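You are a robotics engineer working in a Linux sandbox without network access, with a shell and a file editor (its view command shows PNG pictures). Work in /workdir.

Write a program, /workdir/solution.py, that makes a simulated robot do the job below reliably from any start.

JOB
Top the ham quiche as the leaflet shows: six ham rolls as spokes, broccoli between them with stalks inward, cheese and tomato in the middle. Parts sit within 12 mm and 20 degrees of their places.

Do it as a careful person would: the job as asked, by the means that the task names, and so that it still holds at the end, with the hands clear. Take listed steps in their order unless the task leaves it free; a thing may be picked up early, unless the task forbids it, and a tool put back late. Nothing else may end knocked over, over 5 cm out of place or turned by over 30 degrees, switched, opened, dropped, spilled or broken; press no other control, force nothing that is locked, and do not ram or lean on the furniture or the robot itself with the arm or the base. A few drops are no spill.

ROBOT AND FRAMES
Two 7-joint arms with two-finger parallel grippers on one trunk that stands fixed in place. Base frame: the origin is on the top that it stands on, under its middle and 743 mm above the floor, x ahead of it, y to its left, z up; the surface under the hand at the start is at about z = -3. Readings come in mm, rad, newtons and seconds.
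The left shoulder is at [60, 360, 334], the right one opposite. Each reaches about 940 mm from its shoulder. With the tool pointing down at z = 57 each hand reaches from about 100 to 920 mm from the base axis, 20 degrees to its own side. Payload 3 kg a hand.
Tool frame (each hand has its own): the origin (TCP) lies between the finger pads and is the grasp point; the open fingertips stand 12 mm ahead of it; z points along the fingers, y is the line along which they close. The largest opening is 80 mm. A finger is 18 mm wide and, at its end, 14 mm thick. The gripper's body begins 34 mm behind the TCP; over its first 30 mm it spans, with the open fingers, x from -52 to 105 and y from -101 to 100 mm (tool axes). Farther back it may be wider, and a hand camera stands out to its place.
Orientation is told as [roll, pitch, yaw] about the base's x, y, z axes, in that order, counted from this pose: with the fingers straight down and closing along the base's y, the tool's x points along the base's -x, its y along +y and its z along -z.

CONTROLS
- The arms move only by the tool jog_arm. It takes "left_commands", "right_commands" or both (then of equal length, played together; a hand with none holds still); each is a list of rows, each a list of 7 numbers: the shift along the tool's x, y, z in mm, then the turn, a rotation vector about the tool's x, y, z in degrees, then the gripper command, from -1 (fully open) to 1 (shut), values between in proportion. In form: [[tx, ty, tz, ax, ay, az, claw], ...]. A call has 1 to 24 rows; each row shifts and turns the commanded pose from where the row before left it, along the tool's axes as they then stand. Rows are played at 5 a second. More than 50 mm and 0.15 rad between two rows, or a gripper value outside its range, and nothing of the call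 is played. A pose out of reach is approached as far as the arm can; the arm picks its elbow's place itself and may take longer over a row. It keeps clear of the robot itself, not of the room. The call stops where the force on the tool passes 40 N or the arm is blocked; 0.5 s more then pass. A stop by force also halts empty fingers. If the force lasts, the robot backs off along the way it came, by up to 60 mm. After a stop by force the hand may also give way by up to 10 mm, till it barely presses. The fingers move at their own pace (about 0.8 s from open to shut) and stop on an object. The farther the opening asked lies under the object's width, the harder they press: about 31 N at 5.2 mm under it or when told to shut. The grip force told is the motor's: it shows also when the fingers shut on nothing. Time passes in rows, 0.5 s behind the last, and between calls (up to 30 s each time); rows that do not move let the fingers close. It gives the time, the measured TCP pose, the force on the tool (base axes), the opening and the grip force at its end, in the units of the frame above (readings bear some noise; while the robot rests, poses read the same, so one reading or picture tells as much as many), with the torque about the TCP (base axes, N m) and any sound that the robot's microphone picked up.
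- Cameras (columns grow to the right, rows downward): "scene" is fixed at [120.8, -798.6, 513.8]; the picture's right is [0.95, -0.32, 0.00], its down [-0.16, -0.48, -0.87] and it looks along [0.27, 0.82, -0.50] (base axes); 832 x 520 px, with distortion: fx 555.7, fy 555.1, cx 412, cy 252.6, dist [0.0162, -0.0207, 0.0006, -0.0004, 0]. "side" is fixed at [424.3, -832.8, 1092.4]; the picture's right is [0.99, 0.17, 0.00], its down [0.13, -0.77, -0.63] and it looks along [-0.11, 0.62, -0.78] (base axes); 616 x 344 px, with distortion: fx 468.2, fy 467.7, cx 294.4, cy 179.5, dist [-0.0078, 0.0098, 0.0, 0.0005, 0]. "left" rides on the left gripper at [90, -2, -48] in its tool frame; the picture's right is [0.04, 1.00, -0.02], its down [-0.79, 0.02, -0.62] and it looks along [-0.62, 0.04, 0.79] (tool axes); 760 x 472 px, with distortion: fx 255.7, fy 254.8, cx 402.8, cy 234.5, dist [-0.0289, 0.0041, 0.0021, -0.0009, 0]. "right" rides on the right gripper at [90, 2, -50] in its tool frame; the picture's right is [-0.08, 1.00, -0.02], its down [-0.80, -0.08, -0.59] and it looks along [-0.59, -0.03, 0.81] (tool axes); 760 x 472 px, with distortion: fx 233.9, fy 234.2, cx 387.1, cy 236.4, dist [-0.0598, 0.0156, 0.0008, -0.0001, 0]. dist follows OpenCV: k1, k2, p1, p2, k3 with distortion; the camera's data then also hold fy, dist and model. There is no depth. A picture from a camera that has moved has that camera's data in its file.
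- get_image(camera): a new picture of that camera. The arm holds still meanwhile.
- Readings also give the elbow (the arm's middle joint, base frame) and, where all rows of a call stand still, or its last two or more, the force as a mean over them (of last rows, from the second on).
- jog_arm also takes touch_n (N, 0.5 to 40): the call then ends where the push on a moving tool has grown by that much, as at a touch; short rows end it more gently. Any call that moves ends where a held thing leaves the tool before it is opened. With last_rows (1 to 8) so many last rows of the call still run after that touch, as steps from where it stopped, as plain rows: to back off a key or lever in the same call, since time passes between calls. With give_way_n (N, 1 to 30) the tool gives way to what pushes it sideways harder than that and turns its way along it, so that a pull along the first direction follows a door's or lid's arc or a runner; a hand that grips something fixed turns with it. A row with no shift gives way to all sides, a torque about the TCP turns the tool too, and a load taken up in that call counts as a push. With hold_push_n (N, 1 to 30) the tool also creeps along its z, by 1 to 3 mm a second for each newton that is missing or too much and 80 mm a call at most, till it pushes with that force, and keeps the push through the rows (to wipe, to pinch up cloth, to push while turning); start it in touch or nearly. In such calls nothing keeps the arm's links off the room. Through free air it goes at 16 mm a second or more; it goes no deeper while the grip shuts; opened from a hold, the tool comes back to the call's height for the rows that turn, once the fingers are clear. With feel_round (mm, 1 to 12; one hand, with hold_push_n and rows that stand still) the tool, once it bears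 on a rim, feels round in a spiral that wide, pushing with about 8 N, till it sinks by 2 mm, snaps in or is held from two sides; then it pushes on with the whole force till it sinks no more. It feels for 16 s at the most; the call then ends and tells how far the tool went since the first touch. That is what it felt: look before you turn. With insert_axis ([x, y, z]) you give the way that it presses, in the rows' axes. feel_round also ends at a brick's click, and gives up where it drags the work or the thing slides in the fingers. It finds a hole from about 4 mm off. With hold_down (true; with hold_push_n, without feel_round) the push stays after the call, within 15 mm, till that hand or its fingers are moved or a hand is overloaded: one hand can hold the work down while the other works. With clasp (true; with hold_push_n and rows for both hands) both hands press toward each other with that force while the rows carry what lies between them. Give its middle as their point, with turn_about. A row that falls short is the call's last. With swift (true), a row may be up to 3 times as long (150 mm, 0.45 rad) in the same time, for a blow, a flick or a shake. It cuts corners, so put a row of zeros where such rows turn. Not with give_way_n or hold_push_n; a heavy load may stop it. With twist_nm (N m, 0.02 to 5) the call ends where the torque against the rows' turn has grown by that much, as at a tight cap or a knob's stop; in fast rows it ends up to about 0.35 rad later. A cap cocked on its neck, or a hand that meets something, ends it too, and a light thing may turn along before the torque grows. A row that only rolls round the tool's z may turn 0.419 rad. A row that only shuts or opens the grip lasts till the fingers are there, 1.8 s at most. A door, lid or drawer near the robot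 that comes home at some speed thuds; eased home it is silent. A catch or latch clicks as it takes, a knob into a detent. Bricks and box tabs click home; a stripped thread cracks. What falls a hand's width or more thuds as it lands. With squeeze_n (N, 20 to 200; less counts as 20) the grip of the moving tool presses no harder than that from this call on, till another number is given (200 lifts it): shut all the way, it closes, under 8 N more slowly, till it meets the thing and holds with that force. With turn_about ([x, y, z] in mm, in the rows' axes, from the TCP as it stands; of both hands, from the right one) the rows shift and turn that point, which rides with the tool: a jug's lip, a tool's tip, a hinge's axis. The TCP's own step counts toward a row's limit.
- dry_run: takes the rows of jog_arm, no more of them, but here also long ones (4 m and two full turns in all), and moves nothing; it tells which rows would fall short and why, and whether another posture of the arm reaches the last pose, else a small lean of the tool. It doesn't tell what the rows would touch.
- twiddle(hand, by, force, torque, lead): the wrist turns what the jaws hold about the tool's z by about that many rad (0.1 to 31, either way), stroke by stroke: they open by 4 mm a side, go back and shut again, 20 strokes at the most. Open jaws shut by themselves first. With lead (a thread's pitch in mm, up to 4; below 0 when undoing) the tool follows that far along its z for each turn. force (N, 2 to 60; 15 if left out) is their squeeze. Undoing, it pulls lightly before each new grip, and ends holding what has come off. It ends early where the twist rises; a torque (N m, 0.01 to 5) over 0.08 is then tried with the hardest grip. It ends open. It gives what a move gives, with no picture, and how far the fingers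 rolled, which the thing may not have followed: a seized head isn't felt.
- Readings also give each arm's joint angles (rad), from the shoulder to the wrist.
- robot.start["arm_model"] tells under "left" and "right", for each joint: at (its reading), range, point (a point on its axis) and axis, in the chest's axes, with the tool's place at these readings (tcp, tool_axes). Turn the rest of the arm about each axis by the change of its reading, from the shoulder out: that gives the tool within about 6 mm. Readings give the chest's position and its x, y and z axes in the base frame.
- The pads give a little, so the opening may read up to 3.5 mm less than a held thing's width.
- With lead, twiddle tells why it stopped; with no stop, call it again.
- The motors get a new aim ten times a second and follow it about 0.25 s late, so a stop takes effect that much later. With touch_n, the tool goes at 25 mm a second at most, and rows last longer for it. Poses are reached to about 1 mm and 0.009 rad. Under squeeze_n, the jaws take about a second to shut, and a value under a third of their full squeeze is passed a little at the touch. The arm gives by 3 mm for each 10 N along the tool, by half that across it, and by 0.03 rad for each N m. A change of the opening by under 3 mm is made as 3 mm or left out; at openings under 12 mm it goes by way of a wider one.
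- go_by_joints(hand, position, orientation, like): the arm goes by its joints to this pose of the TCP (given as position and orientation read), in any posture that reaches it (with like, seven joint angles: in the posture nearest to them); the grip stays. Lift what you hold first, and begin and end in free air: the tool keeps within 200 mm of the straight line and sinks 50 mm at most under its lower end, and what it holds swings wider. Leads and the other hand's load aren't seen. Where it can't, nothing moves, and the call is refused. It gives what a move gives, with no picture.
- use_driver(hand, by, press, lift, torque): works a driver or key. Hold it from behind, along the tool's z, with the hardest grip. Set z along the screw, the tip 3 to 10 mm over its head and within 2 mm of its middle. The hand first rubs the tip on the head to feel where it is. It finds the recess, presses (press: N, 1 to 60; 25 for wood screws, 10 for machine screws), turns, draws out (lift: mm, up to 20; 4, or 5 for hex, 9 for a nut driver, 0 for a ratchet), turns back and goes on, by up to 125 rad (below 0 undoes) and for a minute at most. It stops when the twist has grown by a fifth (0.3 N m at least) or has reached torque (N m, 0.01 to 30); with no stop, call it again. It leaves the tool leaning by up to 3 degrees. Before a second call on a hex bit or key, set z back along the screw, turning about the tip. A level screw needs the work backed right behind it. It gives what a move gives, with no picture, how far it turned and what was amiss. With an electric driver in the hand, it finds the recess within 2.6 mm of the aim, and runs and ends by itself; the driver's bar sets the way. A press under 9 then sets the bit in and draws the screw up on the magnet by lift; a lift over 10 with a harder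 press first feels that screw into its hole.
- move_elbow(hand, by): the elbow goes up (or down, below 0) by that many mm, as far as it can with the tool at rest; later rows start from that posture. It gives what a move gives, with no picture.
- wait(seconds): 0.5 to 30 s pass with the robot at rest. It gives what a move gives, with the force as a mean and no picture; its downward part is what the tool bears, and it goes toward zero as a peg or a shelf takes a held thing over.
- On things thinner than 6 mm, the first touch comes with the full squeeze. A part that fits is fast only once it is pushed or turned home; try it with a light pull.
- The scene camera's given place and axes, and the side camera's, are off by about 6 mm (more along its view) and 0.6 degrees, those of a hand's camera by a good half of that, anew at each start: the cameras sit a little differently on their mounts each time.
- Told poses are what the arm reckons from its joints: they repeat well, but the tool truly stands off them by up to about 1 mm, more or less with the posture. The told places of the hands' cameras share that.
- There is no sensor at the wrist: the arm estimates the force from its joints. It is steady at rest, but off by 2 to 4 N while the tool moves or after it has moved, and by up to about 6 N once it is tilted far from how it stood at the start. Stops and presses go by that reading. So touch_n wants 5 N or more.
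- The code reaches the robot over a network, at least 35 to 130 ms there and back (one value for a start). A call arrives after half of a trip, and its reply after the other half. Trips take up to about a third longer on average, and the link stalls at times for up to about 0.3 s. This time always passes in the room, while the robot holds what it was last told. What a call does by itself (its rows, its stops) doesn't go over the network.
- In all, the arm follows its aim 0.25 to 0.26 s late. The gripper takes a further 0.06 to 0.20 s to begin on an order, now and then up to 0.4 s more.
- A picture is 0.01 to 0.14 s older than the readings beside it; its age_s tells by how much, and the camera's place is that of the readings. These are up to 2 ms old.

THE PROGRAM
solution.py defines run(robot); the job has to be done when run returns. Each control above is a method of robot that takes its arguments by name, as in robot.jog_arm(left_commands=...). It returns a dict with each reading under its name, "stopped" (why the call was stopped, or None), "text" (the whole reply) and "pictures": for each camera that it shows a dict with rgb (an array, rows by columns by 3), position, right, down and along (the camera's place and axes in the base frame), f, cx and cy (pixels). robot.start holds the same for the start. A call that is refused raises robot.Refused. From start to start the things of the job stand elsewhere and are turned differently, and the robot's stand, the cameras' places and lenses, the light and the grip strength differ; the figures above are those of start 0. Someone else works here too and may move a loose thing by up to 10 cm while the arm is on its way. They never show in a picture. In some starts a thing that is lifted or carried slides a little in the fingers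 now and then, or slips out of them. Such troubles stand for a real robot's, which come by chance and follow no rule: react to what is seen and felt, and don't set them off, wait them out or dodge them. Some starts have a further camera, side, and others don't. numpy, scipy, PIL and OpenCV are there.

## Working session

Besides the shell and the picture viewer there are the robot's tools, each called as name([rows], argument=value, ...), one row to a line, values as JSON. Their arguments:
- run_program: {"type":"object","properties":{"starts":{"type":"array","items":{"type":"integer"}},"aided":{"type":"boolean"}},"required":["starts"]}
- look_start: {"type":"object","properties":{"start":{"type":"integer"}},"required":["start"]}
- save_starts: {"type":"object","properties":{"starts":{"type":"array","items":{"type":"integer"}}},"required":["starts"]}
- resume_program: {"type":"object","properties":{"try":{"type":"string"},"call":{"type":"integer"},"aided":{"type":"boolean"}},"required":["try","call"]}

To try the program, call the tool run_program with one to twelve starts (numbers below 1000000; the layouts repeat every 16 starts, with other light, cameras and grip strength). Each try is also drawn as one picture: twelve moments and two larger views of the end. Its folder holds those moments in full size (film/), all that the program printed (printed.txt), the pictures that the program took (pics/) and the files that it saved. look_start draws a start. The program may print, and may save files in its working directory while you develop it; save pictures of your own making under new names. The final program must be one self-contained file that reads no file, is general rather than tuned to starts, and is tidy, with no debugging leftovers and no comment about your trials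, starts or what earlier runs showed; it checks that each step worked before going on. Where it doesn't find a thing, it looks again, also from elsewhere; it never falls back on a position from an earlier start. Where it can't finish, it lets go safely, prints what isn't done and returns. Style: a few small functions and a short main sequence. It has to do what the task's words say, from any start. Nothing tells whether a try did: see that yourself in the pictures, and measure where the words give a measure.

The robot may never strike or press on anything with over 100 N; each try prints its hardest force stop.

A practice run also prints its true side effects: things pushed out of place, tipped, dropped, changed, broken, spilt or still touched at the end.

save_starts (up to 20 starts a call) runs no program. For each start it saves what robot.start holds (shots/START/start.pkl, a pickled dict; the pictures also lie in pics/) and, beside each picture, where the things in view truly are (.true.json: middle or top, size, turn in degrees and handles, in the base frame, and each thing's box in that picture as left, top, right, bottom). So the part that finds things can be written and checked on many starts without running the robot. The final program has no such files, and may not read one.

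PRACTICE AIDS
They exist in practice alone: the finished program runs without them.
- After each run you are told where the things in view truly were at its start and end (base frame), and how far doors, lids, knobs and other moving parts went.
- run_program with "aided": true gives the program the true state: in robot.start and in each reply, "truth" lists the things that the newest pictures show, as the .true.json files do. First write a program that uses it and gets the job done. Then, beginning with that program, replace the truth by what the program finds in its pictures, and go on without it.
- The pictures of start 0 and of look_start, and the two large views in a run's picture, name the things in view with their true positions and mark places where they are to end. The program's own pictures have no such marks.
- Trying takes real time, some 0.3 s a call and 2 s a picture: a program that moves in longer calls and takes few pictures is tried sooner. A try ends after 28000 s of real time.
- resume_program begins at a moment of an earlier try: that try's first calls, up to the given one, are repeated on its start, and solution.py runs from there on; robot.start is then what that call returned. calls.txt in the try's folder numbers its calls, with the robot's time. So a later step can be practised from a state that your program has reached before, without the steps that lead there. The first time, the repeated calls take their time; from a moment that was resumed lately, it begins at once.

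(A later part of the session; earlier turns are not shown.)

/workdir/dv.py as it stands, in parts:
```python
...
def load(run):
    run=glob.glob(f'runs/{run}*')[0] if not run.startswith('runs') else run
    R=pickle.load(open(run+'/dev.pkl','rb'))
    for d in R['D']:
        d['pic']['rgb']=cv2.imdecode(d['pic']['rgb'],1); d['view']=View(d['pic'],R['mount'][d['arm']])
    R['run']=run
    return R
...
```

```bash
cd /workdir && sed -n 330,620p core.py
```

```text
    def unwound(self, pose):
        return np.array([*pose[:3], bearing(self.foot, pose) - 45 * self.side + self.twist(pose), pose[4]])

    def may_reach(self, pose):
        x, y, z = (pose[:3] - [*self.foot, 334]) @ axes(pose)
        shoulder_to_wrist = np.hypot(np.hypot(x, y) - 88, z - 207)
        return 214 < shoulder_to_wrist < 712 and abs(self.twist(pose)) + abs(pose[4]) < 150

    def rows(self, poses):
        rows, place, frame = [], self.pose[:3], self.axes
        for pose in poses:
            turn = Rotation.from_matrix(frame.T @ axes(pose)).as_rotvec(degrees=True)
            rows.append(np.r_[(pose[:3] - place) @ frame, turn, 1 - self.opening / 40].tolist())
            place, frame = pose[:3], axes(pose)
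        return {f"{self.name}_commands": rows}

    def reaches(self, way):
        return "every row is in reach" in self.robot.dry_run(**self.rows(way))["text"]

    def jog(self, poses, **options):
        self.reply = self.robot.jog_arm(**self.rows(poses), **options)
        self.pose, self.axes = poses[-1], axes(poses[-1])
        if self.reply["stopped"] or norm(self.read("position") - self.pose[:3]) > 12:
            self.adopt_reading()
            raise Trouble((self.reply["stopped"] or f"the {self.name} arm fell short").split(";")[0])

    def move(self, *way, step=45, **options):
        poses = [self.pose]
        for goal in map(self.unwound, way):
            change = goal - poses[-1]
            count = int(np.ceil(max(norm(change[:3]) / step, norm(change[3:]) / 7.5)))
            poses += list(np.linspace(poses[-1], goal, count + 1)[1:])
        poses = poses[1:] + poses[-1:] * 2
        for first in range(0, len(poses), 24):
            self.jog(poses[first:first + 24], **options)

    def straighten(self, pose):
        """Goes to pose by the joints, into the posture that has the elbow on top."""
        heading = np.radians(bearing(self.foot, pose)) * self.side
        self.reply = self.robot.go_by_joints(hand=self.name, position=pose[:3].tolist(),
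                                             orientation=np.radians([0, pose[4], pose[3]]).tolist(),
                                             like=[-heading, 0, 0, 2.5, 0, 1, -heading])
        self.adopt_reading()

    def lower(self, pose, slack):
        """Goes down to pose, or to a light touch at most slack above it."""
        self.move([*pose[:2], self.pose[2], *pose[3:]], pose + [0, 0, 28, 0, 0])
        lag = np.r_[self.pose[:3] - self.read("position"), 0, 0]
        try:
            self.move(pose + lag, step=2, touch_n=5)
        except Trouble:
            if self.pose[2] > pose[2] + slack:
                raise

    def set_jaws(self, opening, **options):
        self.opening = float(np.clip(opening, 0, 80))
        self.jog([self.pose], **options)

    def holds(self):
        return self.read("grip_width") > 3 and self.read("grip_force") > 1.5

    def pinch(self, width, soft):
        """Whether the jaws closed on something of this width. A soft part would not bear even the lowest squeeze_n."""
        for opening in (width - SQUEEZE, width - 2 * SQUEEZE) if soft else (0,):
            self.set_jaws(opening, squeeze_n=200 if soft else 20)
            if self.holds():
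                return abs(self.read("grip_width") + 2 - width) < 4
        return False

    def picture(self):
        return self.robot.get_image(camera=self.name)["pictures"][self.name]

    def look(self):
        return View(self.picture(), self.mount)

    def tour(self, poses):
        """Pictures from those of the poses that are in reach."""
        pictures = []
        for pose in map(self.unwound, poses):
            if self.reaches(np.linspace(self.pose, pose, 8)):
                self.move(pose)
                pictures.append(self.picture())
        return pictures


# ---------------------------------------------------------------- what lies where

class Scene:
    def __init__(self):
        self.table = 0.
        self.dishes = {}                # the quiche, the plate and the board
        self.laid = []                  # parts on the quiche
        self.sighted = []               # what looks like a part elsewhere
        self.glimpsed = []              # what may be a floret half under the plate
        self.tall = np.zeros((0, 3))    # points on the leaflet and other tall things
        self.phase = 0.                 # how the pattern is turned

    @property
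    def middle(self):
        return self.dishes[QUICHE].at

    @property
    def loose(self):
        """The likeliest of the sighted parts, as many as the quiche lacks."""
        sighted = sorted(self.sighted, key=lambda part: (self.may_be_print(part), -part.score))
        return [part for kind in ORDER for part in of(kind, sighted)[:kind.count - len(of(kind, self.laid))]]

    def ground(self, points, dishes=None):
        """Height of the table, the dishes and the robot's feet at these points."""
        heights = [140. * (apart(points, foot) < 55) for foot in (*FEET.values(), (-10, 0))]
        for dish in dishes or self.dishes.values():
            if dish.kind is BOARD:
                heights.append(10. * (abs(turned(points - dish.at, -dish.yaw))[..., :2] < [130, 95]).all(-1))
            else:
                heights.append(np.interp(apart(points, dish.at), *PROFILES[dish.kind], right=0))
        return self.table + np.max(heights, 0)

    def obstacles(self, middle, part):
        """Points of everything round middle but the part."""
        points = np.vstack([grid(middle, 25, 2).reshape(-1, 3), grid(middle, 25, 8).reshape(-1, 3)])
        points[:, 2] = self.ground(points)
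        walls = [points - [0, 0, depth] for depth in (0, 10, 20, 35, 60, 90, 120)]
        parts = [other.surface() + [0, 0, 2.5] for other in self.loose + self.laid if other is not part]
        points = np.vstack(walls + parts)
        return points[points[:, 2] > self.table]

    def covered(self, part):
        """Whether it lies under the rim of a dish."""
        return self.ground(part.surface()).max() > part.at[2] + 14

    def take_heights(self, clouds):
        """Finds the table's height and the tall things from the points that each camera saw."""
        self.table = np.mean([np.median(cloud[apart(cloud, self.middle) < 70, 2]) for cloud in clouds]) + 1 - FILLING
        tall = np.vstack([cloud[(cloud[:, 2] > 60) & (cloud[:, 0] > 150)] for cloud in clouds])
        self.tall = tall[cKDTree(tall).query_ball_point(tall, 25, return_length=True) > 4]

    def take_stock(self, views, side):
        self.find_dishes(views, side)
        self.find_loose(views, side)

    def find_dishes(self, views, side):
        for kind in QUICHE, PLATE, BOARD:
            found = [(dish, view) for view in views
                     for dish in view.matches(kind, [300, view.eye[1], self.table + kind.level], 240, 4, kind.least)
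                     if view.sees(dish.at)]
            if found:
                dish, view = max(found, key=lambda pair: pair[0].score - .2 * norm(pair[1].slant(pair[0].at)))
                dish, known = view.matches(kind, dish.at, 12, 2)[0], self.dishes.get(kind)
                if not known or dish.score > known.score - (.15 if dish.at[1] * side > 0 else -.15):
                    self.dishes[kind] = dish

    def find_loose(self, views, side):
        """Finds the parts that lie on one side of the table."""
        found = []
        for kind in ORDER:
            guesses = distinct(guess for view in views
                               for guess in view.matches(kind, [*view.eye[:2], self.table + 13], 300, 2, .4)
                               if apart(guess.at, self.middle) > 105 and guess.at[1] * side > -30)
            found += [triangulate(views, guess) for guess in guesses[:kind.count + 10]]
            if kind is FLORET:
                self.glimpsed = guesses + [guess for guess in self.glimpsed if guess.at[1] * side < 0]
        found = [part for part in found if part.score > part.kind.least]
        for part in found:
            floor = self.ground(part.surface())
            part.at[2] = np.clip(part.at[2] - part.kind.level, floor.min(), floor.max()) + part.kind.level
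        self.sighted = distinct(found + [part for part in self.sighted if part.at[1] * side < 0])

    def may_be_print(self, part):
        """The plate's printed fruit can pass for anything but a floret."""
        return part.kind is not FLORET and PLATE in self.dishes and apart(part.at, self.dishes[PLATE].at) < 135

    def check_quiche(self, view, outlines):
        """The middle of the first of these outlines that shows where the quiche should be."""
        for outline in outlines:
            found = view.matches(outline, [*self.middle[:2], self.table + outline.level], 60, 2)[0]
            if apart(found.at, self.middle) < 10:
                return found.at
        raise Trouble("the quiche is not where it was")

    def find_laid(self, view):
        self.middle[:2], self.laid = self.check_quiche(view, [TIN_RIM])[:2], []
        for kind in ORDER:
            guesses = view.matches(kind, [*self.middle[:2], self.places(kind)[0].at[2]], 105, 1, .3)
            fits = [view.refit(guess) for guess in guesses if apart(guess.at, self.middle) < 105]
            on_filling = .35 if kind is HAM else .45    # ham has the filling's colour
            self.laid += distinct(part for part in fits if part.score > kind.least
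                                  or (part.score > on_filling and apart(part.at, self.middle) < 78))[:kind.count]
        self.follow_turn()

    def follow_turn(self):
        """Turns the pattern along if the laid parts show that the quiche was turned."""
        turns = [wrap(part.yaw - part.kind.azimuth - self.phase, 60) for part in self.laid if part.kind.radius]
        common = np.exp(6j * np.radians(turns)).sum()
        if abs(common) > max(1.8, .7 * len(turns)) and abs(np.angle(common, deg=True)) > 6 * 6:
            self.phase += np.angle(common, deg=True) / 6

    def places(self, kind, farther=0):
        height = self.table + FILLING + kind.level + (2 * CHEESE.level if kind is TOMATO else 0)
        yaws = self.phase + kind.azimuth + 60 * np.arange(kind.count)
        return [Thing(kind, turned([kind.radius + farther, 0, 0], yaw) + [*self.middle[:2], height], yaw)
                for yaw in yaws]

    def sits(self, part, place):
        """Until the ham comes there is room to correct a part, so the limits are tighter."""
        limits = (11, 18) if of(HAM, self.laid) else (8.5 if part.kind.radius else 5.5, 11)
        return part.kind is place.kind and part.near(place, *limits)

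    def open_places(self, kind):
        """Where parts of kind are still to be put."""
        aims = self.places(kind, OUTSET.get(kind, 0))
        return [aim for aim, place in zip(aims, self.places(kind))
                if not any(self.sits(part, place) for part in self.laid)]

    def spare(self, kind):
        """The parts of kind that lie badly on the quiche, or else those off it, the hardest to reach first."""
        astray = [part for part in of(kind, self.laid)
                  if not any(self.sits(part, place) for place in self.places(kind))]
        return astray or sorted(of(kind, self.loose), key=lambda part: apart(part.at, list(FEET.values())).min())

    def resting_spots(self, part):
        """Free, flat spots on the plate or the board, where a part can be put down to be taken anew."""
        points = np.vstack([grid(dish.at, 3, 35).reshape(-1, 3) for dish in self.dishes.values()])
        spots = []
        for point in points:
            floor = self.ground(grid(point, 1, 28)) - self.table
            if (np.ptp(floor) == 0 and 0 < floor.max() < 15 and apart(point, part.at) > 40
                    and all(apart(point, other.at) > 55 for other in self.loose if other is not part)):
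                at = np.array([*point[:2], self.table + floor.max() + part.kind.level])
                spots += [Thing(part.kind, at, yaw) for yaw in range(0, part.kind.period, 30)]
        return spots

    def plate_goals(self, stands):
        """Where the plate may go, near the first of its stands so far, to lay a floret bare; the best first."""
        plate, florets = self.dishes[PLATE], of(FLORET, self.loose)
        missing = len(florets + of(FLORET, self.laid)) < FLORET.count
        hidden = [part.at for part in florets + self.glimpsed * missing if 112 < apart(part.at, plate.at) < 175]
        if not (hidden or missing):
            return []
        avoid, least_gain = (hidden[:1], 8) if hidden else (stands, 30)
        others = [dish for dish in self.dishes.values() if dish is not plate]
        in_the_way = np.vstack([self.tall, *(part.at for part in self.loose if part.kind is not FLORET)])
        goals = [stands[0] + turned([43, 0, 0], yaw) for yaw in range(0, 360, 15)]
        goals = [goal for goal in goals if apart(goal, avoid).min() > apart(plate.at, avoid).min() + least_gain
                 and self.ground(Thing(PLATE, goal).surface(), others).max() == self.table
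                 and (apart(in_the_way, goal) > 170).all()]
        return sorted(goals, key=lambda goal: -apart(goal, avoid).min() - apart(goal, self.middle) / 100)

    def above(self, pose):
        return np.array([*pose[:2], max(pose[2], self.table + 90), *pose[3:]])

    def route(self, arm, start, goal):
        """A way to above goal: the hand turns upright in a lane between the robot and the leaflet."""
        start, goal = arm.unwound(self.above(start)), arm.unwound(self.above(goal))
        lane = np.linspace(start, goal, 6) * [1, 1, 1, 1, 0]
        round_foot = arm.foot[0] + np.sqrt(np.maximum(305 ** 2 - (lane[:, 1] - arm.foot[1]) ** 2, 0))
        lane[:, 0] = np.maximum(round_foot, np.clip(self.middle[0], 275, 350))
        return [start, *lane, goal]

    def allows(self, arm, pose):
        """Whether the pose may be in reach and keeps off the leaflet and what stands behind it."""
        wrist = pose[:3] - 300 * axes(pose)[:, 2]
        return (arm.may_reach(pose) and arm.may_reach(self.above(pose))
                and wrist[0] < max(self.middle[0] + 200, pose[0] + 1)
                and room(pose, 80, self.tall[apart(self.tall, pose) < 300]) > 15)


# ---------------------------------------------------------------- choosing a hold

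Hold = namedtuple("Hold", "grip flip pitch lift")
Move = namedtuple("Move", "part hold pick_room place place_room")


def hand_pose(hold, part):
    """Where the hand is when it has this hold on the part."""
    yaw, lean = part.yaw + hold.grip.turn + hold.flip, np.radians(hold.pitch)
    height = hold.lift - part.kind.level + 12.6 * np.cos(lean) + 9 * abs(np.sin(lean))
    ahead = hold.grip.ahead + 6 * np.sin(lean)
    at = part.at + turned([hold.grip.along, 0, 0], part.yaw) + turned([ahead, 0, height], yaw)
    return np.array([*at, yaw, hold.pitch])


def room_for(hold, part, obstacles):
    tips = part.at[2] - part.kind.level + hold.lift
    return room(hand_pose(hold, part), hold.grip.width, obstacles[obstacles[:, 2] > tips - 1])


def holds(scene, arm, part, most_risk):
    """The holds for which there is room, each with that room, the least risky first."""
    obstacles, found = scene.obstacles(part.at, part), []
    least_room = -2 if part in scene.laid else 1.5
    lifts = [5] if part.kind is HAM else [2.5, 5]
```

```bash
cd /workdir && sed -n 620,890p core.py
```

```text
    lifts = [5] if part.kind is HAM else [2.5, 5]
    for hold in map(Hold._make, product(part.kind.grips, (0, 180), (0, 10, 20, -15, 30, 40, 48), lifts)):
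        pose = hand_pose(hold, part)
        if scene.allows(arm, pose) and (free := room_for(hold, part, obstacles)) > least_room:
            step = np.ptp(scene.ground(pose[:3] + np.outer([-.5, .5], hold.grip.width * axes(pose)[:, 1])))
            repeats = sum((old.grip == hold.grip) + (old[1:3] == hold[1:3]) for old in arm.failed)
            risk = hold.grip.risk + abs(hold.pitch) / 15 + hold.lift / 2 + step / 2 + 40 / (free + 3) + repeats
            found.append((risk + abs(arm.twist(pose)) / 200, hold, free))
    return [(hold, free) for risk, hold, free in sorted(found) if risk < most_risk]


def set_downs(scene, arm, hold, targets):
    """The hand's poses that put the held part on one of the targets, each with its room, the best first.

    Where the fingers do not fit between the neighbours, they stay just above them.
    """
    found = []
    for target, obstacles in targets:
        for turn in range(0, 360, max(target.kind.period, 30)):
            if not scene.allows(arm, hand_pose(hold, replace(target, yaw=target.yaw + turn))):
                continue
            for height in 1, 4, 7, 10, 13, 15:
                goal = replace(target, at=target.at + [0, 0, height], yaw=target.yaw + turn)
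                if (free := room_for(hold, goal, obstacles)) > 3:
                    pose = hand_pose(hold, goal)
                    found.append((15 / free + height / 2 + abs(arm.twist(pose)) / 100, pose, free))
                    break
    return [(pose, free) for _, pose, free in sorted(found, key=lambda entry: entry[0])]


def plan(scene, arm, part, options, targets):
    """A Move of the part to one of the targets that this arm can make, or None."""
    targets, out_of_reach = [(target, scene.obstacles(target.at, part)) for target in targets], set()
    for hold, pick_room in options:
        pick, posture = hand_pose(hold, part), (hold.grip.turn, hold.flip, hold.pitch)
        way = [*scene.route(arm, arm.pose, pick), pick]
        if posture in out_of_reach:
            continue
        for place, place_room in set_downs(scene, arm, hold, targets)[:5]:
            if arm.reaches([*way, *scene.route(arm, pick, place), place]):
                return Move(part, hold, pick_room, place, place_room)
            out_of_reach.add(posture)
    return None


# ---------------------------------------------------------------- the job

# x, y toward the arm's own side, pitch
SURVEY = ((340, 280, 8), (340, 480, 8), (230, 560, 28), (260, 450, 30),
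          (260, 240, 30), (250, 120, 34), (270, -30, 28), (340, 70, 8))


class Cook:
    def __init__(self, robot):
        self.arms = [Arm(robot, name) for name in FEET]
        self.arm = None     # the one at work; the other is parked
        self.scene = Scene()
        self.stale = []     # the arms whose sides need a new survey
        self.plate_stands = []

    def travel(self, goal):
        self.arm.move(*self.scene.route(self.arm, self.arm.pose, goal))

    def use(self, arm):
        """Has this arm at work, in a good posture, and the other one parked."""
        if self.arm and abs(self.arm.read("joint angles")[2]) > .6:
            self.travel(self.arm.home)
            self.arm.straighten(self.arm.home)
        if self.arm and arm is not self.arm:
            self.travel(self.arm.ready)
            self.arm.move(self.arm.parked)
        if arm and arm is not self.arm:
            arm.straighten(arm.ready)
        self.arm = arm

    def arm_beside(self, point):
        return min(self.arms, key=lambda arm: apart(point, arm.foot))

    def nearest_arms(self, point):
        return sorted(self.arms, key=lambda arm: apart(point, arm.foot) - 150 * (arm is self.arm))

    def facing_quiche(self, distance, yaw, pitch):
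        """The pose in which the hand's camera has the quiche in the clear part of its picture."""
        pose = np.array([*self.scene.middle, yaw, pitch])
        pose[:3] -= axes(pose) @ [90 - .47 * distance, 0, .88 * distance - 49]
        return pose

    def survey_pictures(self):
        """Pictures of this arm's side of the table, and from beyond the dishes that stand there."""
        arm, scene = self.arm, self.scene
        arm.opening = 80
        pictures = arm.tour([x, y * arm.side, 320, 0, pitch] for x, y, pitch in SURVEY)
        scene.find_dishes([View(picture, arm.mount) for picture in pictures], arm.side)
        dishes = sorted((dish.at for dish in scene.dishes.values() if dish.at[1] * arm.side > 0),
                        key=lambda at: abs(at[1]))
        return pictures + arm.tour([x + 80, y + aside * arm.side, 320, 0, 0]
                                   for x, y, _ in dishes for aside in (-70, 70))

    def calibrate_camera(self, pictures):
        """Adds pictures of the quiche and of what stands behind it. Returns the points that all of them show."""
        arm = self.arm
        behind = [[330, self.scene.middle[1] + y * arm.side, 330, 0, -25] for y in (-120, -20, 80)]
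        about = [self.facing_quiche(distance, -yaw * arm.side, pitch)
                 for distance, yaw, pitch in ((230, -50, 0), (200, 100, 0), (260, 170, 5), (210, 0, 27))]
        arm.mount, points = calibrate(pictures + arm.tour(behind + about))
        return points

    def set_up(self):
        """Calibrates both hands' cameras and finds the table's height, the dishes, the parts and the leaflet."""
        scene, pictures, clouds = self.scene, {}, {}
        for arm in self.arms:
            arm.move([*arm.pose[:2], 400, 0, 0])
        for arm in self.arms:
            arm.move(arm.ready, arm.parked)
        for arm in 2 * self.arms:
            if arm not in clouds:
                self.use(arm)
                pictures[arm] = self.survey_pictures()
                if QUICHE in scene.dishes:
                    clouds[arm] = self.calibrate_camera(pictures[arm])
        if len(clouds) < 2:
            raise Trouble("no quiche in sight")
        scene.take_heights(list(clouds.values()))
        for arm in self.arms:
            scene.take_stock([View(picture, arm.mount) for picture in pictures[arm]], arm.side)

    def survey(self, arm):
        self.use(arm)
        self.travel(arm.ready)
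        self.scene.take_stock([View(picture, arm.mount) for picture in self.survey_pictures()], arm.side)

    def inspect(self):
        pose = self.facing_quiche(210, 0, 27)
        if norm(self.arm.pose - self.arm.unwound(pose)) > 5:
            self.travel(pose)
            self.arm.set_jaws(80)
        self.scene.find_laid(self.arm.look())

    def let_go(self, gap):
        if self.arm.holds():
            self.arm.set_jaws(self.arm.read("grip_width") + 1 + gap)
        self.arm.move(self.scene.above(self.arm.pose), step=12)

    def pick(self, move):
        """Looks at the part from close by and takes hold of it."""
        arm, width = self.arm, move.hold.grip.width
        arm.opening = width + np.clip(move.pick_room, 5, 14)
        self.travel(hand_pose(move.hold, move.part))
        part = arm.look().refit(move.part)
        if part.score < .62 * move.part.score or not part.near(move.part, 7, 15):
            raise Trouble(f"the {part.kind.name} is not where it was")
        part.at = (part.at + move.part.at) / 2
        arm.lower(hand_pose(move.hold, part), slack=2.5)
        if not arm.pinch(width, soft=part.kind is not FLORET):
            raise Trouble(f"the fingers got no proper hold of the {part.kind.name}")

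    def put(self, move):
        """Carries the held part over and lowers it; if that fails, takes it back."""
        arm, scene, origin = self.arm, self.scene, self.arm.pose
        try:
            arm.move(scene.above(origin), step=15)
            self.travel(move.place)
            if apart(move.place, scene.middle) < 100:
                scene.check_quiche(arm.look(), [TIN_RIM, QUICHE])
            if not arm.holds():
                raise Trouble(f"the {move.part.kind.name} slipped out")
            arm.lower(move.place, slack=9)
        except Trouble:
            if arm.holds():
                self.travel(origin)
                arm.lower(origin, slack=30)
            raise

    def transfer(self, move):
        self.arm.failed.append(move.hold)
        self.stale = [self.arm_beside(move.part.at)]
        try:
            self.pick(move)
            self.scene.sighted = [part for part in self.scene.sighted if part is not move.part]
            self.put(move)
            self.arm.failed = []
        finally:
            self.let_go(np.clip(move.place_room, 4, 10))

    def find_move(self, parts, targets_for, most_risk=np.inf):
        for part in parts:
            for arm in self.nearest_arms(part.at):
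                if not self.scene.covered(part) and (options := holds(self.scene, arm, part, most_risk)):
                    self.use(arm)
                    if move := plan(self.scene, arm, part, options, targets_for(part)):
                        return move
        return None

    def slide_plate(self):
        """Pushes the plate a little way from inside, to lay bare what is under its rim."""
        scene, plate = self.scene, self.scene.dishes[PLATE]
        self.plate_stands.append(plate.at)
        for goal, arm, pitch, flip in product(scene.plate_goals(self.plate_stands), self.nearest_arms(plate.at),
                                              (0, 15, 30), (0, 180)):
            way = bearing(plate.at, goal)
            start, end = (np.array([*(at + turned([out, 0, 0], way))[:2], scene.table + 27, way + flip, pitch])
                          for at, out in ((plate.at, 65), (goal, 89)))
            if not (scene.allows(arm, start) and scene.allows(arm, end)):
                continue
            self.use(arm)
            if arm.reaches([*scene.route(arm, arm.pose, start), start, end]):
                self.stale, arm.opening = [self.arm_beside(plate.at)], 40
                self.travel(start)
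                arm.lower(start, slack=0)
                arm.move(end, step=4, touch_n=9)
                arm.move(end + .1 * (start - end))
                return True
        return False

    def step(self, kind):
        """One step toward filling the places of kind. False if none is left to try."""
        scene, parts, places = self.scene, self.scene.spare(kind), self.scene.open_places(kind)
        if move := self.find_move(parts, lambda _: places, 7.5) or self.find_move(parts, lambda _: places):
            self.transfer(move)
            self.stale = []
        elif move := self.find_move(parts, scene.resting_spots):
            self.transfer(move)
            self.stale = [self.arm_beside(move.place)]
        return bool(move) or (kind is FLORET and PLATE in scene.dishes and self.slide_plate())

    def complete(self, kind):
        """Fills the places of kind. After trouble, or with nothing left to try, it looks things over anew."""
        stuck = False
        for _ in range(3 * kind.count + 7):
            try:
                while self.stale:
                    self.survey(self.stale.pop(0))
                self.inspect()
                if not self.scene.open_places(kind):
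                    return True
                if self.step(kind):
                    stuck = False
                elif stuck:
                    break
                else:
                    stuck, self.stale = True, self.nearest_arms(self.arm.foot)
            except (Trouble, self.arm.robot.Refused) as trouble:
                print(f"{kind.name}: {trouble}; looking again")
                self.stale = self.stale or [self.arm_beside(self.scene.middle)]
        return not self.scene.open_places(kind)


def top_quiche(cook):
    try:
        cook.set_up()
        for kind in 2 * ORDER:  # the second round puts right what was nudged in the first
            if not cook.complete(kind):
                raise Trouble(f"a {kind.name} could not be put in its place")
    finally:
        cook.use(None)


def run(robot):
    try:
        top_quiche(Cook(robot))
        print("The quiche is topped.")
    except (Trouble, robot.Refused) as trouble:
        print(f"Not done: {trouble}")
```

```bash
cd /workdir && cat devtail.py; cat ed.py; cat lg.sh; cat mkresume.py; cat dv.py; ls runs | tail -30
```

```text
# ======== development logging only ========
import pickle as _pk, time as _time, traceback as _tb
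_log=open('log.txt','w'); _dry=open('dry.txt','w'); _SN={}; _D=[]; _S={'truth':None,'clock':0,'tag':''}
def P(*a): print('%5.0f'%_S['clock'],*a,file=_log,flush=True)
def print_(*a): P('PRINT',*a)
def _r(x,n=1): return np.round(np.array(x,float),n).tolist()
def _t(p): return '%s%s%.0f(%.2f)'%('B' if p.kind is BOARD else p.kind.name[0],str(_r(p.at)).replace(' ',''),p.yaw,p.score)
def _wrap(c,n,before=None,after=None):
    f=getattr(c,n)
    def g(*a,**k):
        if before: before(*a,**k)
        try: r=f(*a,**k)
        except Trouble as e:
            if not hasattr(e,'seen'): e.seen=1; P('TROUBLE in',n,str(e)[:70],(_r(a[1][-1],0),_r(a[0].pose,0),_r(a[0].read('joint angles'),2),a[0].reply['text'].split('elbow')[-1].split('\n')[1][:200]) if 'short' in str(e) else '')
            raise
        if after: after(r,*a,**k)
        return r
    setattr(c,n,g)
class _Robot:
    def __init__(s,r): s.r=r; s.start=r.start; s.Refused=r.Refused; s.dry=0; s.n=0
    def __getattr__(s,n):
        def call(**k):
            r=getattr(s.r,n)(**k); s.n+=1; _S['clock']=r.get('clock',_S['clock']) or _S['clock']; _S['n']=s.n
            if n=='dry_run':
                s.dry+=1; _S['dry']=r['text']
                if 'every row is in reach' not in r['text']: print(s.n,len(list(k.values())[0]),_S.get('way'),r['text'][:400].replace('\n',' '),file=_dry,flush=True)
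            if n=='get_image':
                _S['truth']=r.get('truth'); p=dict(r['pictures'][k['camera']]); p['rgb']=cv2.imencode('.jpg',p['rgb'],[cv2.IMWRITE_JPEG_QUALITY,97,cv2.IMWRITE_JPEG_SAMPLING_FACTOR,cv2.IMWRITE_JPEG_SAMPLING_FACTOR_444])[1]
                _D.append(dict(arm=k['camera'],tag=_S['tag'],pic=p,truth=_S['truth'],clock=_S['clock']))
            if n=='jog_arm' and 'sound' in r['text'].lower(): P('SOUND',[l for l in r['text'].split('\n') if 'sound' in l.lower()])
            return r
        return call
def _tag(t): return lambda *a,**k:_S.update(tag=t)
def _laid(r,sc,v):
    o=[]
    for p in sc.laid:
        q=min(sc.places(p.kind),key=lambda q:apart(q.at,p.at)); e=turned(p.at-q.at,-q.yaw)
        o.append('%s%.0f:%.1f,%.1f,%.0f(%.2f)'%(p.kind.name[0],q.yaw,e[0],e[1],wrap(p.yaw-q.yaw,p.kind.period),p.score))
    P('laid',_r(sc.middle[:2]),*o)
_wrap(Cook,'survey_pictures',_tag('survey'),lambda *a:_S.update(tag='calib')); _wrap(Cook,'inspect',_tag('inspect')); _wrap(Cook,'put',_tag('put'))
_wrap(Cook,'pick',lambda c,m:(_S.update(tag='pick'),P('MOVE call',_S['n'],c.arm.name,_t(m.part),tuple(m.hold.grip)[:3],m.hold[1:],'room %.1f'%m.pick_room,'->',_r(m.place,0),'room %.1f'%m.place_room)),
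      lambda r,c,m:P('  grip',c.arm.opening,c.arm.read('grip_width'),c.arm.read('grip_force')))
_wrap(Scene,'find_laid',None,_laid)
_wrap(Scene,'find_loose',None,lambda r,sc,v,side:P('loose',side,*[_t(p) for p in list(sc.dishes.values())+sc.loose if p.at[1]*side>0]))
_wrap(Arm,'lower',None,lambda r,a,pose,**k:P('  low',_r(pose),'err',_r(a.read('position')-pose[:3]),'F',_r(a.read('wrist_force')),'w',a.read('grip_width'),a.read('grip_force'),'J',_r(a.read('joint angles'))))
_wrap(Arm,'straighten',lambda a,p:_S.update(j=(_r(a.read('joint angles')),_S['clock'])),lambda r,a,p:P('  straight',*_S['j'],_r(a.read('joint angles')),a.reply['stopped'])); _wrap(Arm,'jog'); _wrap(Cook,'slide_plate',lambda *a:P('SLIDE call',_S['n']),lambda r,*a:P('slid',r))
_wrap(Cook,'set_up',None,lambda r,c:P('set up call',_S['n'],'table %.1f'%c.scene.table,'tall',len(c.scene.tall),[_r(a.mount) for a in c.arms]))
def _snap(c,*a):
    sc=c.scene; f=lambda L:[(p.kind.name,p.at.tolist(),float(p.yaw),float(p.score)) for p in L]
    _SN[_S.get('n',0)]=dict(dishes=f(sc.dishes.values()),loose=f(sc.loose),laid=f(sc.laid),phase=float(sc.phase),arm=c.arm.name,opening=c.arm.opening)
_wrap(Cook,'step',_snap)
_wrap(Arm,'reaches',lambda a,w:_S.update(way=(a.name,_r(w[min(8,len(w)-1)],0),_r(w[-1],0))))
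_plan=plan
def plan(scene,arm,part,options,targets):
    d=arm.robot.dry; t=_time.process_time(); m=_plan(scene,arm,part,options,targets)
    if not m or arm.robot.dry-d>4: P('plan',arm.name,_t(part),len(targets),'targets',bool(m),arm.robot.dry-d,'dry runs %.0fs'%(_time.process_time()-t),'' if m else _S['dry'][:160])
    return m
_run=run; _init=Cook.__init__
def _keep(c,r): _init(c,r); _S['cook']=c
Cook.__init__=_keep
def run(robot):
    t=_time.time()
    try: _run(_Robot(robot))
    except Exception: P(_tb.format_exc()); raise
    finally:
        c=_S['cook']; P('END real %.0fs cpu %.0fs'%(_time.time()-t,_time.process_time()))
        _pk.dump(dict(D=_D,mount={a.name:a.mount for a in c.arms},table=c.scene.table,tall=c.scene.tall,snaps=_SN),open('dev.pkl','wb'))
def sub(*pairs,f='core.py'):
    s=open(f).read()
    for a,b in zip(pairs[::2],pairs[1::2]):
        assert s.count(a)==1,(s.count(a),a)
        s=s.replace(a,b)
    open(f,'w').write(s)
def between(a,b,new,f='core.py'):
    s=open(f).read(); assert s.count(a)==1,(s.count(a),a); i=s.index(a); j=s.index(b,i+1) if b else len(s)
    open(f,'w').write(s[:i]+new+s[j:])
#!/bin/bash
# lg.sh run : short log
grep "^ *[0-9]\|Error\|File" runs/$1/log.txt | grep -v "^ *[0-9]* *low\|  grip \|laid\|loose\|straight" | sed -E 's/stopped in (row [0-9]+) \(.*\): the force on the tool/\1/; s/\.0\b//g; s/, /,/g' | cut -c1-${2:-170}; grep laid runs/$1/log.txt | tail -1 | sed -E 's/\([0-9.]*\)//g'
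# python3 mkresume.py run call [body.py]: solution.py that resumes from the snapshot at or before call
import sys,pickle,glob,numpy as np
R=pickle.load(open(glob.glob(f'runs/{sys.argv[1]}*')[0]+'/dev.pkl','rb'))
n=max(k for k in R['snaps'] if k<=int(sys.argv[2])); print('resume at call',n)
s=open('core.py').read()+open('devtail.py').read()+f'''
def _restore(c):
    s={R['snaps'][n]!r}; sc=c.scene; K={{k.name:k for k in ORDER+(QUICHE,PLATE,BOARD)}}
    f=lambda L:[Thing(K[n],np.array(a),y,q) for n,a,y,q in L]
    sc.table={float(R['table'])}; sc.tall=np.array({R['tall'].round(1).tolist()}); sc.phase=s['phase']
    sc.dishes={{d.kind:d for d in f(s['dishes'])}}; sc.sighted=f(s['loose']); sc.laid=f(s['laid'])
    for a in c.arms:
        a.mount=np.array({ {k:v.tolist() for k,v in R['mount'].items()} }[a.name])
        if a.name==s['arm']: c.arm=a; a.opening=s['opening']
Cook.set_up=_restore
'''
if len(sys.argv)>3: s+=open(sys.argv[3]).read()
open('solution.py','w').write(s)
import pickle,cv2,numpy as np,sys,glob
import core as C
from core import *
np.set_printoptions(precision=1,suppress=True,linewidth=200)
KN={'goat cheese round':CHEESE,'ham roll':HAM,'broccoli floret':FLORET,'cherry tomato half':TOMATO,'ham quiche':QUICHE}
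def load(run):
    run=glob.glob(f'runs/{run}*')[0] if not run.startswith('runs') else run
    R=pickle.load(open(run+'/dev.pkl','rb'))
    for d in R['D']:
        d['pic']['rgb']=cv2.imdecode(d['pic']['rgb'],1); d['view']=View(d['pic'],R['mount'][d['arm']])
    R['run']=run
    return R
def rect(v,mid,n=130,step=1): return cv2.remap(v.rgb,v.pixels(grid(mid,n,step)),None,cv2.INTER_CUBIC)[::-1,::-1]
def save(f,ims,cols):
    ims=list(ims); ims+= [0*ims[0]]*(-len(ims)%cols)
    cv2.imwrite(f,np.vstack([np.hstack(ims[i:i+cols]) for i in range(0,len(ims),cols)])[...,::-1])
021_start3
021_start9
022_start11
023_start25
023_start9
024_start0
024_start10
024_start13
024_start14
024_start15
024_start27
024_start4
024_start5
024_start6
024_start7
024_start8
025_start10
026_start10
027_start10
028_start10
029_start10
030_start10
031_start5
032_start5
033_start5
034_start10
034_start26
034_start42
034_start58
034_start74
```

```bash
cd /workdir && cp core.py core_024.py && python3 -c "
import pickle,numpy as np
L=pickle.load(open('layouts.pkl','rb'))
seen=set()
for k in sorted(L,key=lambda k:k%16):
    if k%16 in seen: continue
    seen.add(k%16)
    o=[]
    for t in L[k]:
        n=t.get('name'); p=t.get('middle') or t.get('top')
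        o.append('%s(%d,%d,%d;%s)'%(n.split()[-1][:3] if 'ham roll' not in n else 'H',*p,t.get('turn') if not isinstance(t.get('turn'),list) else ','.join('%d'%a for a in t['turn'])))
    print('L%d'%(k%16),' '.join(o))
print(L[0][0])
" | cut -c1-900; cat runs/033_start5/map.txt | cut -c1-220 | head -70
```

```text
left (10, -243, 16)
 -25 ............ ............
 -12 ............ ............
   0 ............ ............
  15 ............ ............
  30 ............ ............
  40 ............ ............
  50 ............ .....O.p....
left (190, 360, 12)
 -25 p........... ............
 -12 ............ ............
   0 ............ ............
  15 ............ ............
  30 ............ ............
  40 ............ ............
  50 .........OOO OOOO........
left (175, 406, 14)
 -25 ............ ............
 -12 ............ ............
   0 ............ ............
  15 ............ ............
  30 ............ ............
  40 ............ ............
  50 ...........p .pp.........
left (58, -72, 18)
 -25 p........... .....ppppppp
 -12 p........... ......pppppp
   0 ......O....p ......pppppp
  15 ......O....O O...........
  30 .....OOOOOOO O...........
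  40 .....OOOOOOO O...........
  50 ........OOOO O...........
left (90, -153, 22)
 -25 pOOOOOOO.OO. p..p.......p
 -12 pOOOOOOOOOOO .ppp....pppp
   0 pOOOOOOOOOOO OOOOp..ppppp
  15 pOOO...OOOOO OOOOOOppp.pp
  30 ........O..O OOOOOOO...p.
  40 ...........O OOOOOOO...p.
  50 p..........O OOOOOOp...p.
left hand would fall short: row 1 (row 1: the arm would meet the robot's body; short by 143.0 mm and 1.309 rad; no clear posture reaches the last pose from here; it does with the tool turned by [0.07, -0.209, 0.14] rad a
right (10, -243, 16)
 -25 ............ ............
 -12 ............ ............
   0 ............ ............
  15 ............ ............
  30 ............ ............
  40 ............ ............
  50 ............ .....O.pp...
right (190, 360, 12)
 -25 p........... ............
 -12 ............ ............
   0 ............ ............
  15 ............ ............
  30 ............ ............
  40 ............ ............
  50 .........OOO O...........
right (175, 406, 14)
 -25 ............ ............
 -12 ............ ............
   0 ............ ............
  15 ............ ............
  30 ............ ............
  40 ............ ............
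  50 ...........p ............
right (58, -72, 18)
 -25 p........... .....pOOOOOO
 -12 p........... ......pOOOOO
   0 ......p....p ......pOOOOO
  15 ......O....O O...........Traceback (most recent call last):
  File "<string>", line 11, in <module>
    o.append('%s(%d,%d,%d;%s)'%(n.split()[-1][:3] if 'ham roll' not in n else 'H',*p,t.get('turn') if not isinstance(t.get('turn'),list) else ','.join('%d'%a for a in t['turn'])))
                               ^^^^^^^^^^^^^^^^^^^^^^^^^^^^^^^^^^^^^^^^^^^^^^^^^^^^^^^^^^^^^^^^^^^^^^^^^^^^^^^^^^^^^^^^^^^^^^^^^^^^^^^^^^^^^^^^^^^^^^^^^^^^^^^^^^^^^^^^^^^^^^^^^^^
TypeError: Value after * must be an iterable, not NoneType
```

```bash
cd /workdir && cat gr.py; ./lg.sh 024_start13 200; ./lg.sh 024_start4 200
```

```text
import re,glob,pickle,sys,numpy as np
from core import *
rows=[]
for run in sorted(sum((glob.glob(f'runs/{a}*') for a in sys.argv[2:]),[])):
    R=pickle.load(open(run+'/dev.pkl','rb')); L=open(run+'/log.txt').read().split('\n')
    for i,l in enumerate(L):
        m=re.match(r' *(\d+) MOVE call (\d+) (\w+) '+sys.argv[1]+r'\[.*?\) (\(.*?\)) (\(.*?\))',l)
        if not m: continue
        low=None;out=None
        for k in L[i+1:i+6]:
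            if ' low ' in k and low is None: low=np.array(eval(re.search(r'low (\[.*?\])',k)[1])); low[:3]+=eval(re.search(r'err (\[.*?\])',k)[1]); t=float(k.split()[0])
            elif ' grip ' in k: out=' '.join(k.split()[3:]); break
            elif 'TROUBLE in pick' in k: out='FAIL'; break
        if low is None: continue
        d=[d for d in R['D'] if d['clock']<=t and d['truth']][-1]
        T=[x for x in d['truth'] if {'b':'broc','t':'cher','c':'goat'}[sys.argv[1]] in x['name']]
        if not T: continue
        x=min(T,key=lambda x:apart(x['centre'],low))
        if apart(x['centre'],low)>30: continue
        c=np.array(x['centre'])+turned([9*(sys.argv[1]=='b'),0,0],x['yaw']); q=(c-low[:3])@axes(low)
        rows.append((abs(low[4]),f"{run[5:].replace('_start',':')} {m[2]} {m[4].replace(' ','')}{m[5].replace(' ','')} turn {wrap(low[3]-x['yaw'],180):.0f} xyz {q[0]:.1f} {q[1]:.1f} {q[2]:.1f} {out}",m[4],out))
for p,s,g,o in sorted(rows,key=lambda r:r[:2]):
    if (p>=20 or sys.argv[1]!='b' or o=='FAIL' or '8.5' in g) and '-12' not in g: print(s)
  132 set up call 120 table 0 tall 4337 [[1.4,-1.9,2.8,-0.2,-0.1,-0.4],[0.9,-0.5,3.4,0,-0,-0]]
  168 MOVE call 124 right c[358.6,-417.9,12.4]0(0.91) (0,90,0) (0,0,2.5) room 6.5 -> [304,5,43,90,0] room 29.6
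  210 MOVE call 144 left b[280.2,333.8,12.5]131(0.70) (5,0,0) (180,30,2.5) room 11 -> [337,61,45,240,30] room 5.4
  244 MOVE call 161 left b[277.4,252.5,12.5]348(0.83) (5,0,0) (0,20,2.5) room 9.9 -> [270,-56,45,240,20] room 5.1
  281 MOVE call 178 left b[333.4,234.9,12.5]31(0.73) (5,0,0) (180,0,2.5) room 11.9 -> [271,64,43,300,0] room 5.1
  327 MOVE call 197 left b[367.7,332.4,12.5]172(0.79) (5,0,0) (180,0,2.5) room 7.1 -> [374,5,43,180,0] room 5.5
  372 MOVE call 217 left b[374.4,274.6,12.5]38(0.81) (5,0,0) (180,0,2.5) room 10.1 -> [238,5,43,360,0] room 5.5
  415 MOVE call 236 left b[175.2,406.1,8.5]66(0.79) (11,0,0) (0,48,5) room 3 -> [345,-63,57,300,48] room 5
  430 TROUBLE in pick the fingers got no proper hold of the broccoli floret 
  495 plan left b[169.9,395.6,8.5]65(0.78) 1 targets False 1 dry runs 0s left hand would fall short: row 9 (row 9: the arm would meet the robot's body; short by 28 mm and 0 rad; another posture of the
  505 plan right b[169.9,395.6,8.5]65(0.78) 1 targets False 0 dry runs 0s left hand would fall short: row 9 (row 9: the arm would meet the robot's body; short by 28 mm and 0 rad; another posture of th
  512 plan left b[169.9,395.6,8.5]65(0.78) 132 targets True 6 dry runs 0s 
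  512 MOVE call 297 left b[169.9,395.6,8.5]65(0.78) (8.5,-48,5) (0,48,5) room 1.6 -> [303,316,25,-48,48] room 7
  525 TROUBLE in pick the fingers got no proper hold of the broccoli floret 
  594 plan right b[166,391.5,8.5]105(0.75) 1 targets False 0 dry runs 0s every row is in reach
  594 plan right b[166,391.5,8.5]105(0.75) 132 targets False 10 dry runs 0s right hand would fall short: row 8,9,10,11 (row 8: the arm would meet the other arm; short by 123 mm and 0 rad; another post
  594 SLIDE call 358
  594 slid False
  708 plan right b[166,391.3,8.5]106(0.75) 1 targets False 0 dry runs 0s every row is in reach
  708 plan right b[166,391.3,8.5]106(0.75) 132 targets False 15 dry runs 0s right hand would fall short: row 8,9,10,11 (row 8: the arm would meet the other arm; short by 123 mm and 0 rad; another post
  708 SLIDE call 452
  708 slid False
  716 END real 1034s cpu 149s
  693 laid [305.2, 4.5] c0:0.8,-2.2,0 b240:6.0,-0.9,3 b180:0.4,1.3,0 b60:3.1,-1.2,0 b120:3.7,-0.6,-0 b0:2.9,-0.5,-3
  121 set up call 120 table -5.7 tall 1998 [[-0.6,-1.7,-2,0.1,0.1,0.1],[-0.7,1.6,-2,0.3,0,0]]
  161 MOVE call 126 right c[311.7,-431.6,8.9]0(0.93) (0,120,0) (0,-15,5) room 30 -> [321,-21,41,450,-15] room 5.4
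  194 MOVE call 144 right b[286.6,344.4,6.8]104(0.62) (5,0,0) (0,0,2.5) room 11 -> [287,38,37,120,0] room 5.1
  244 MOVE call 166 left b[276.8,240.3,6.8]137(0.81) (5,0,0) (180,20,2.5) room 7.7 -> [354,37,39,240,20] room 5
  277 MOVE call 183 left b[330.3,245.6,6.8]136(0.75) (5,0,0) (180,10,2.5) room 14.3 -> [389,-22,38,180,10] room 4.1
  294 TROUBLE in jog stopped in row 7 (left hand): the held thing left the tool 
  341 MOVE call 226 left b[352.2,304.7,6.8]331(0.80) (5,0,0) (0,0,2.5) room 16.3 -> [288,-81,37,240,0] room 5.1
  376 MOVE call 243 left b[333.5,207.2,10.9]108(0.79) (11,0,0) (180,0,2.5) room 8.4 -> [396,-22,43,180,0] room 3.5
  411 MOVE call 260 left b[381.1,482.8,2.8]296(0.65) (5,0,0) (0,0,2.5) room 24.1 -> [356,-80,37,300,0] room 5.1
  445 SLIDE call 275
  462 slid True
  518 plan right b[190.5,359.8,2.8]300(0.72) 1 targets False 3 dry runs 0s right hand would fall short: row 8,9,10 (row 8: the arm would meet the robot's body; short by 40 mm and 0.087 rad; another po
  518 plan right b[190.5,359.8,2.8]300(0.72) 144 targets False 60 dry runs 1s right hand would fall short: row 8,9,10 (row 8: the arm would meet the other arm; short by 22 mm and 0.052 rad; another po
  518 SLIDE call 381
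  518 slid False
  629 plan right b[190.2,359.5,2.8]300(0.72) 1 targets False 3 dry runs 0s right hand would fall short: row 8,9,10 (row 8: the arm would meet the robot's body; short by 42 mm and 0.087 rad; another po
  629 plan right b[190.2,359.5,2.8]300(0.72) 144 targets False 60 dry runs 1s right hand would fall short: row 8,9,10,11 (row 8: the arm would meet the other arm; short by 76 mm and 0.157 rad; another
  629 SLIDE call 523
  629 slid False
  638 END real 1026s cpu 145s
  614 laid [322.0, -21.5] c0:-0.1,1.5,0 b300:3.3,-0.2,-1 b240:3.6,-0.1,-0 b60:5.2,1.2,1 b120:3.9,0.2,1 b0:-1.2,0.0,-6
```

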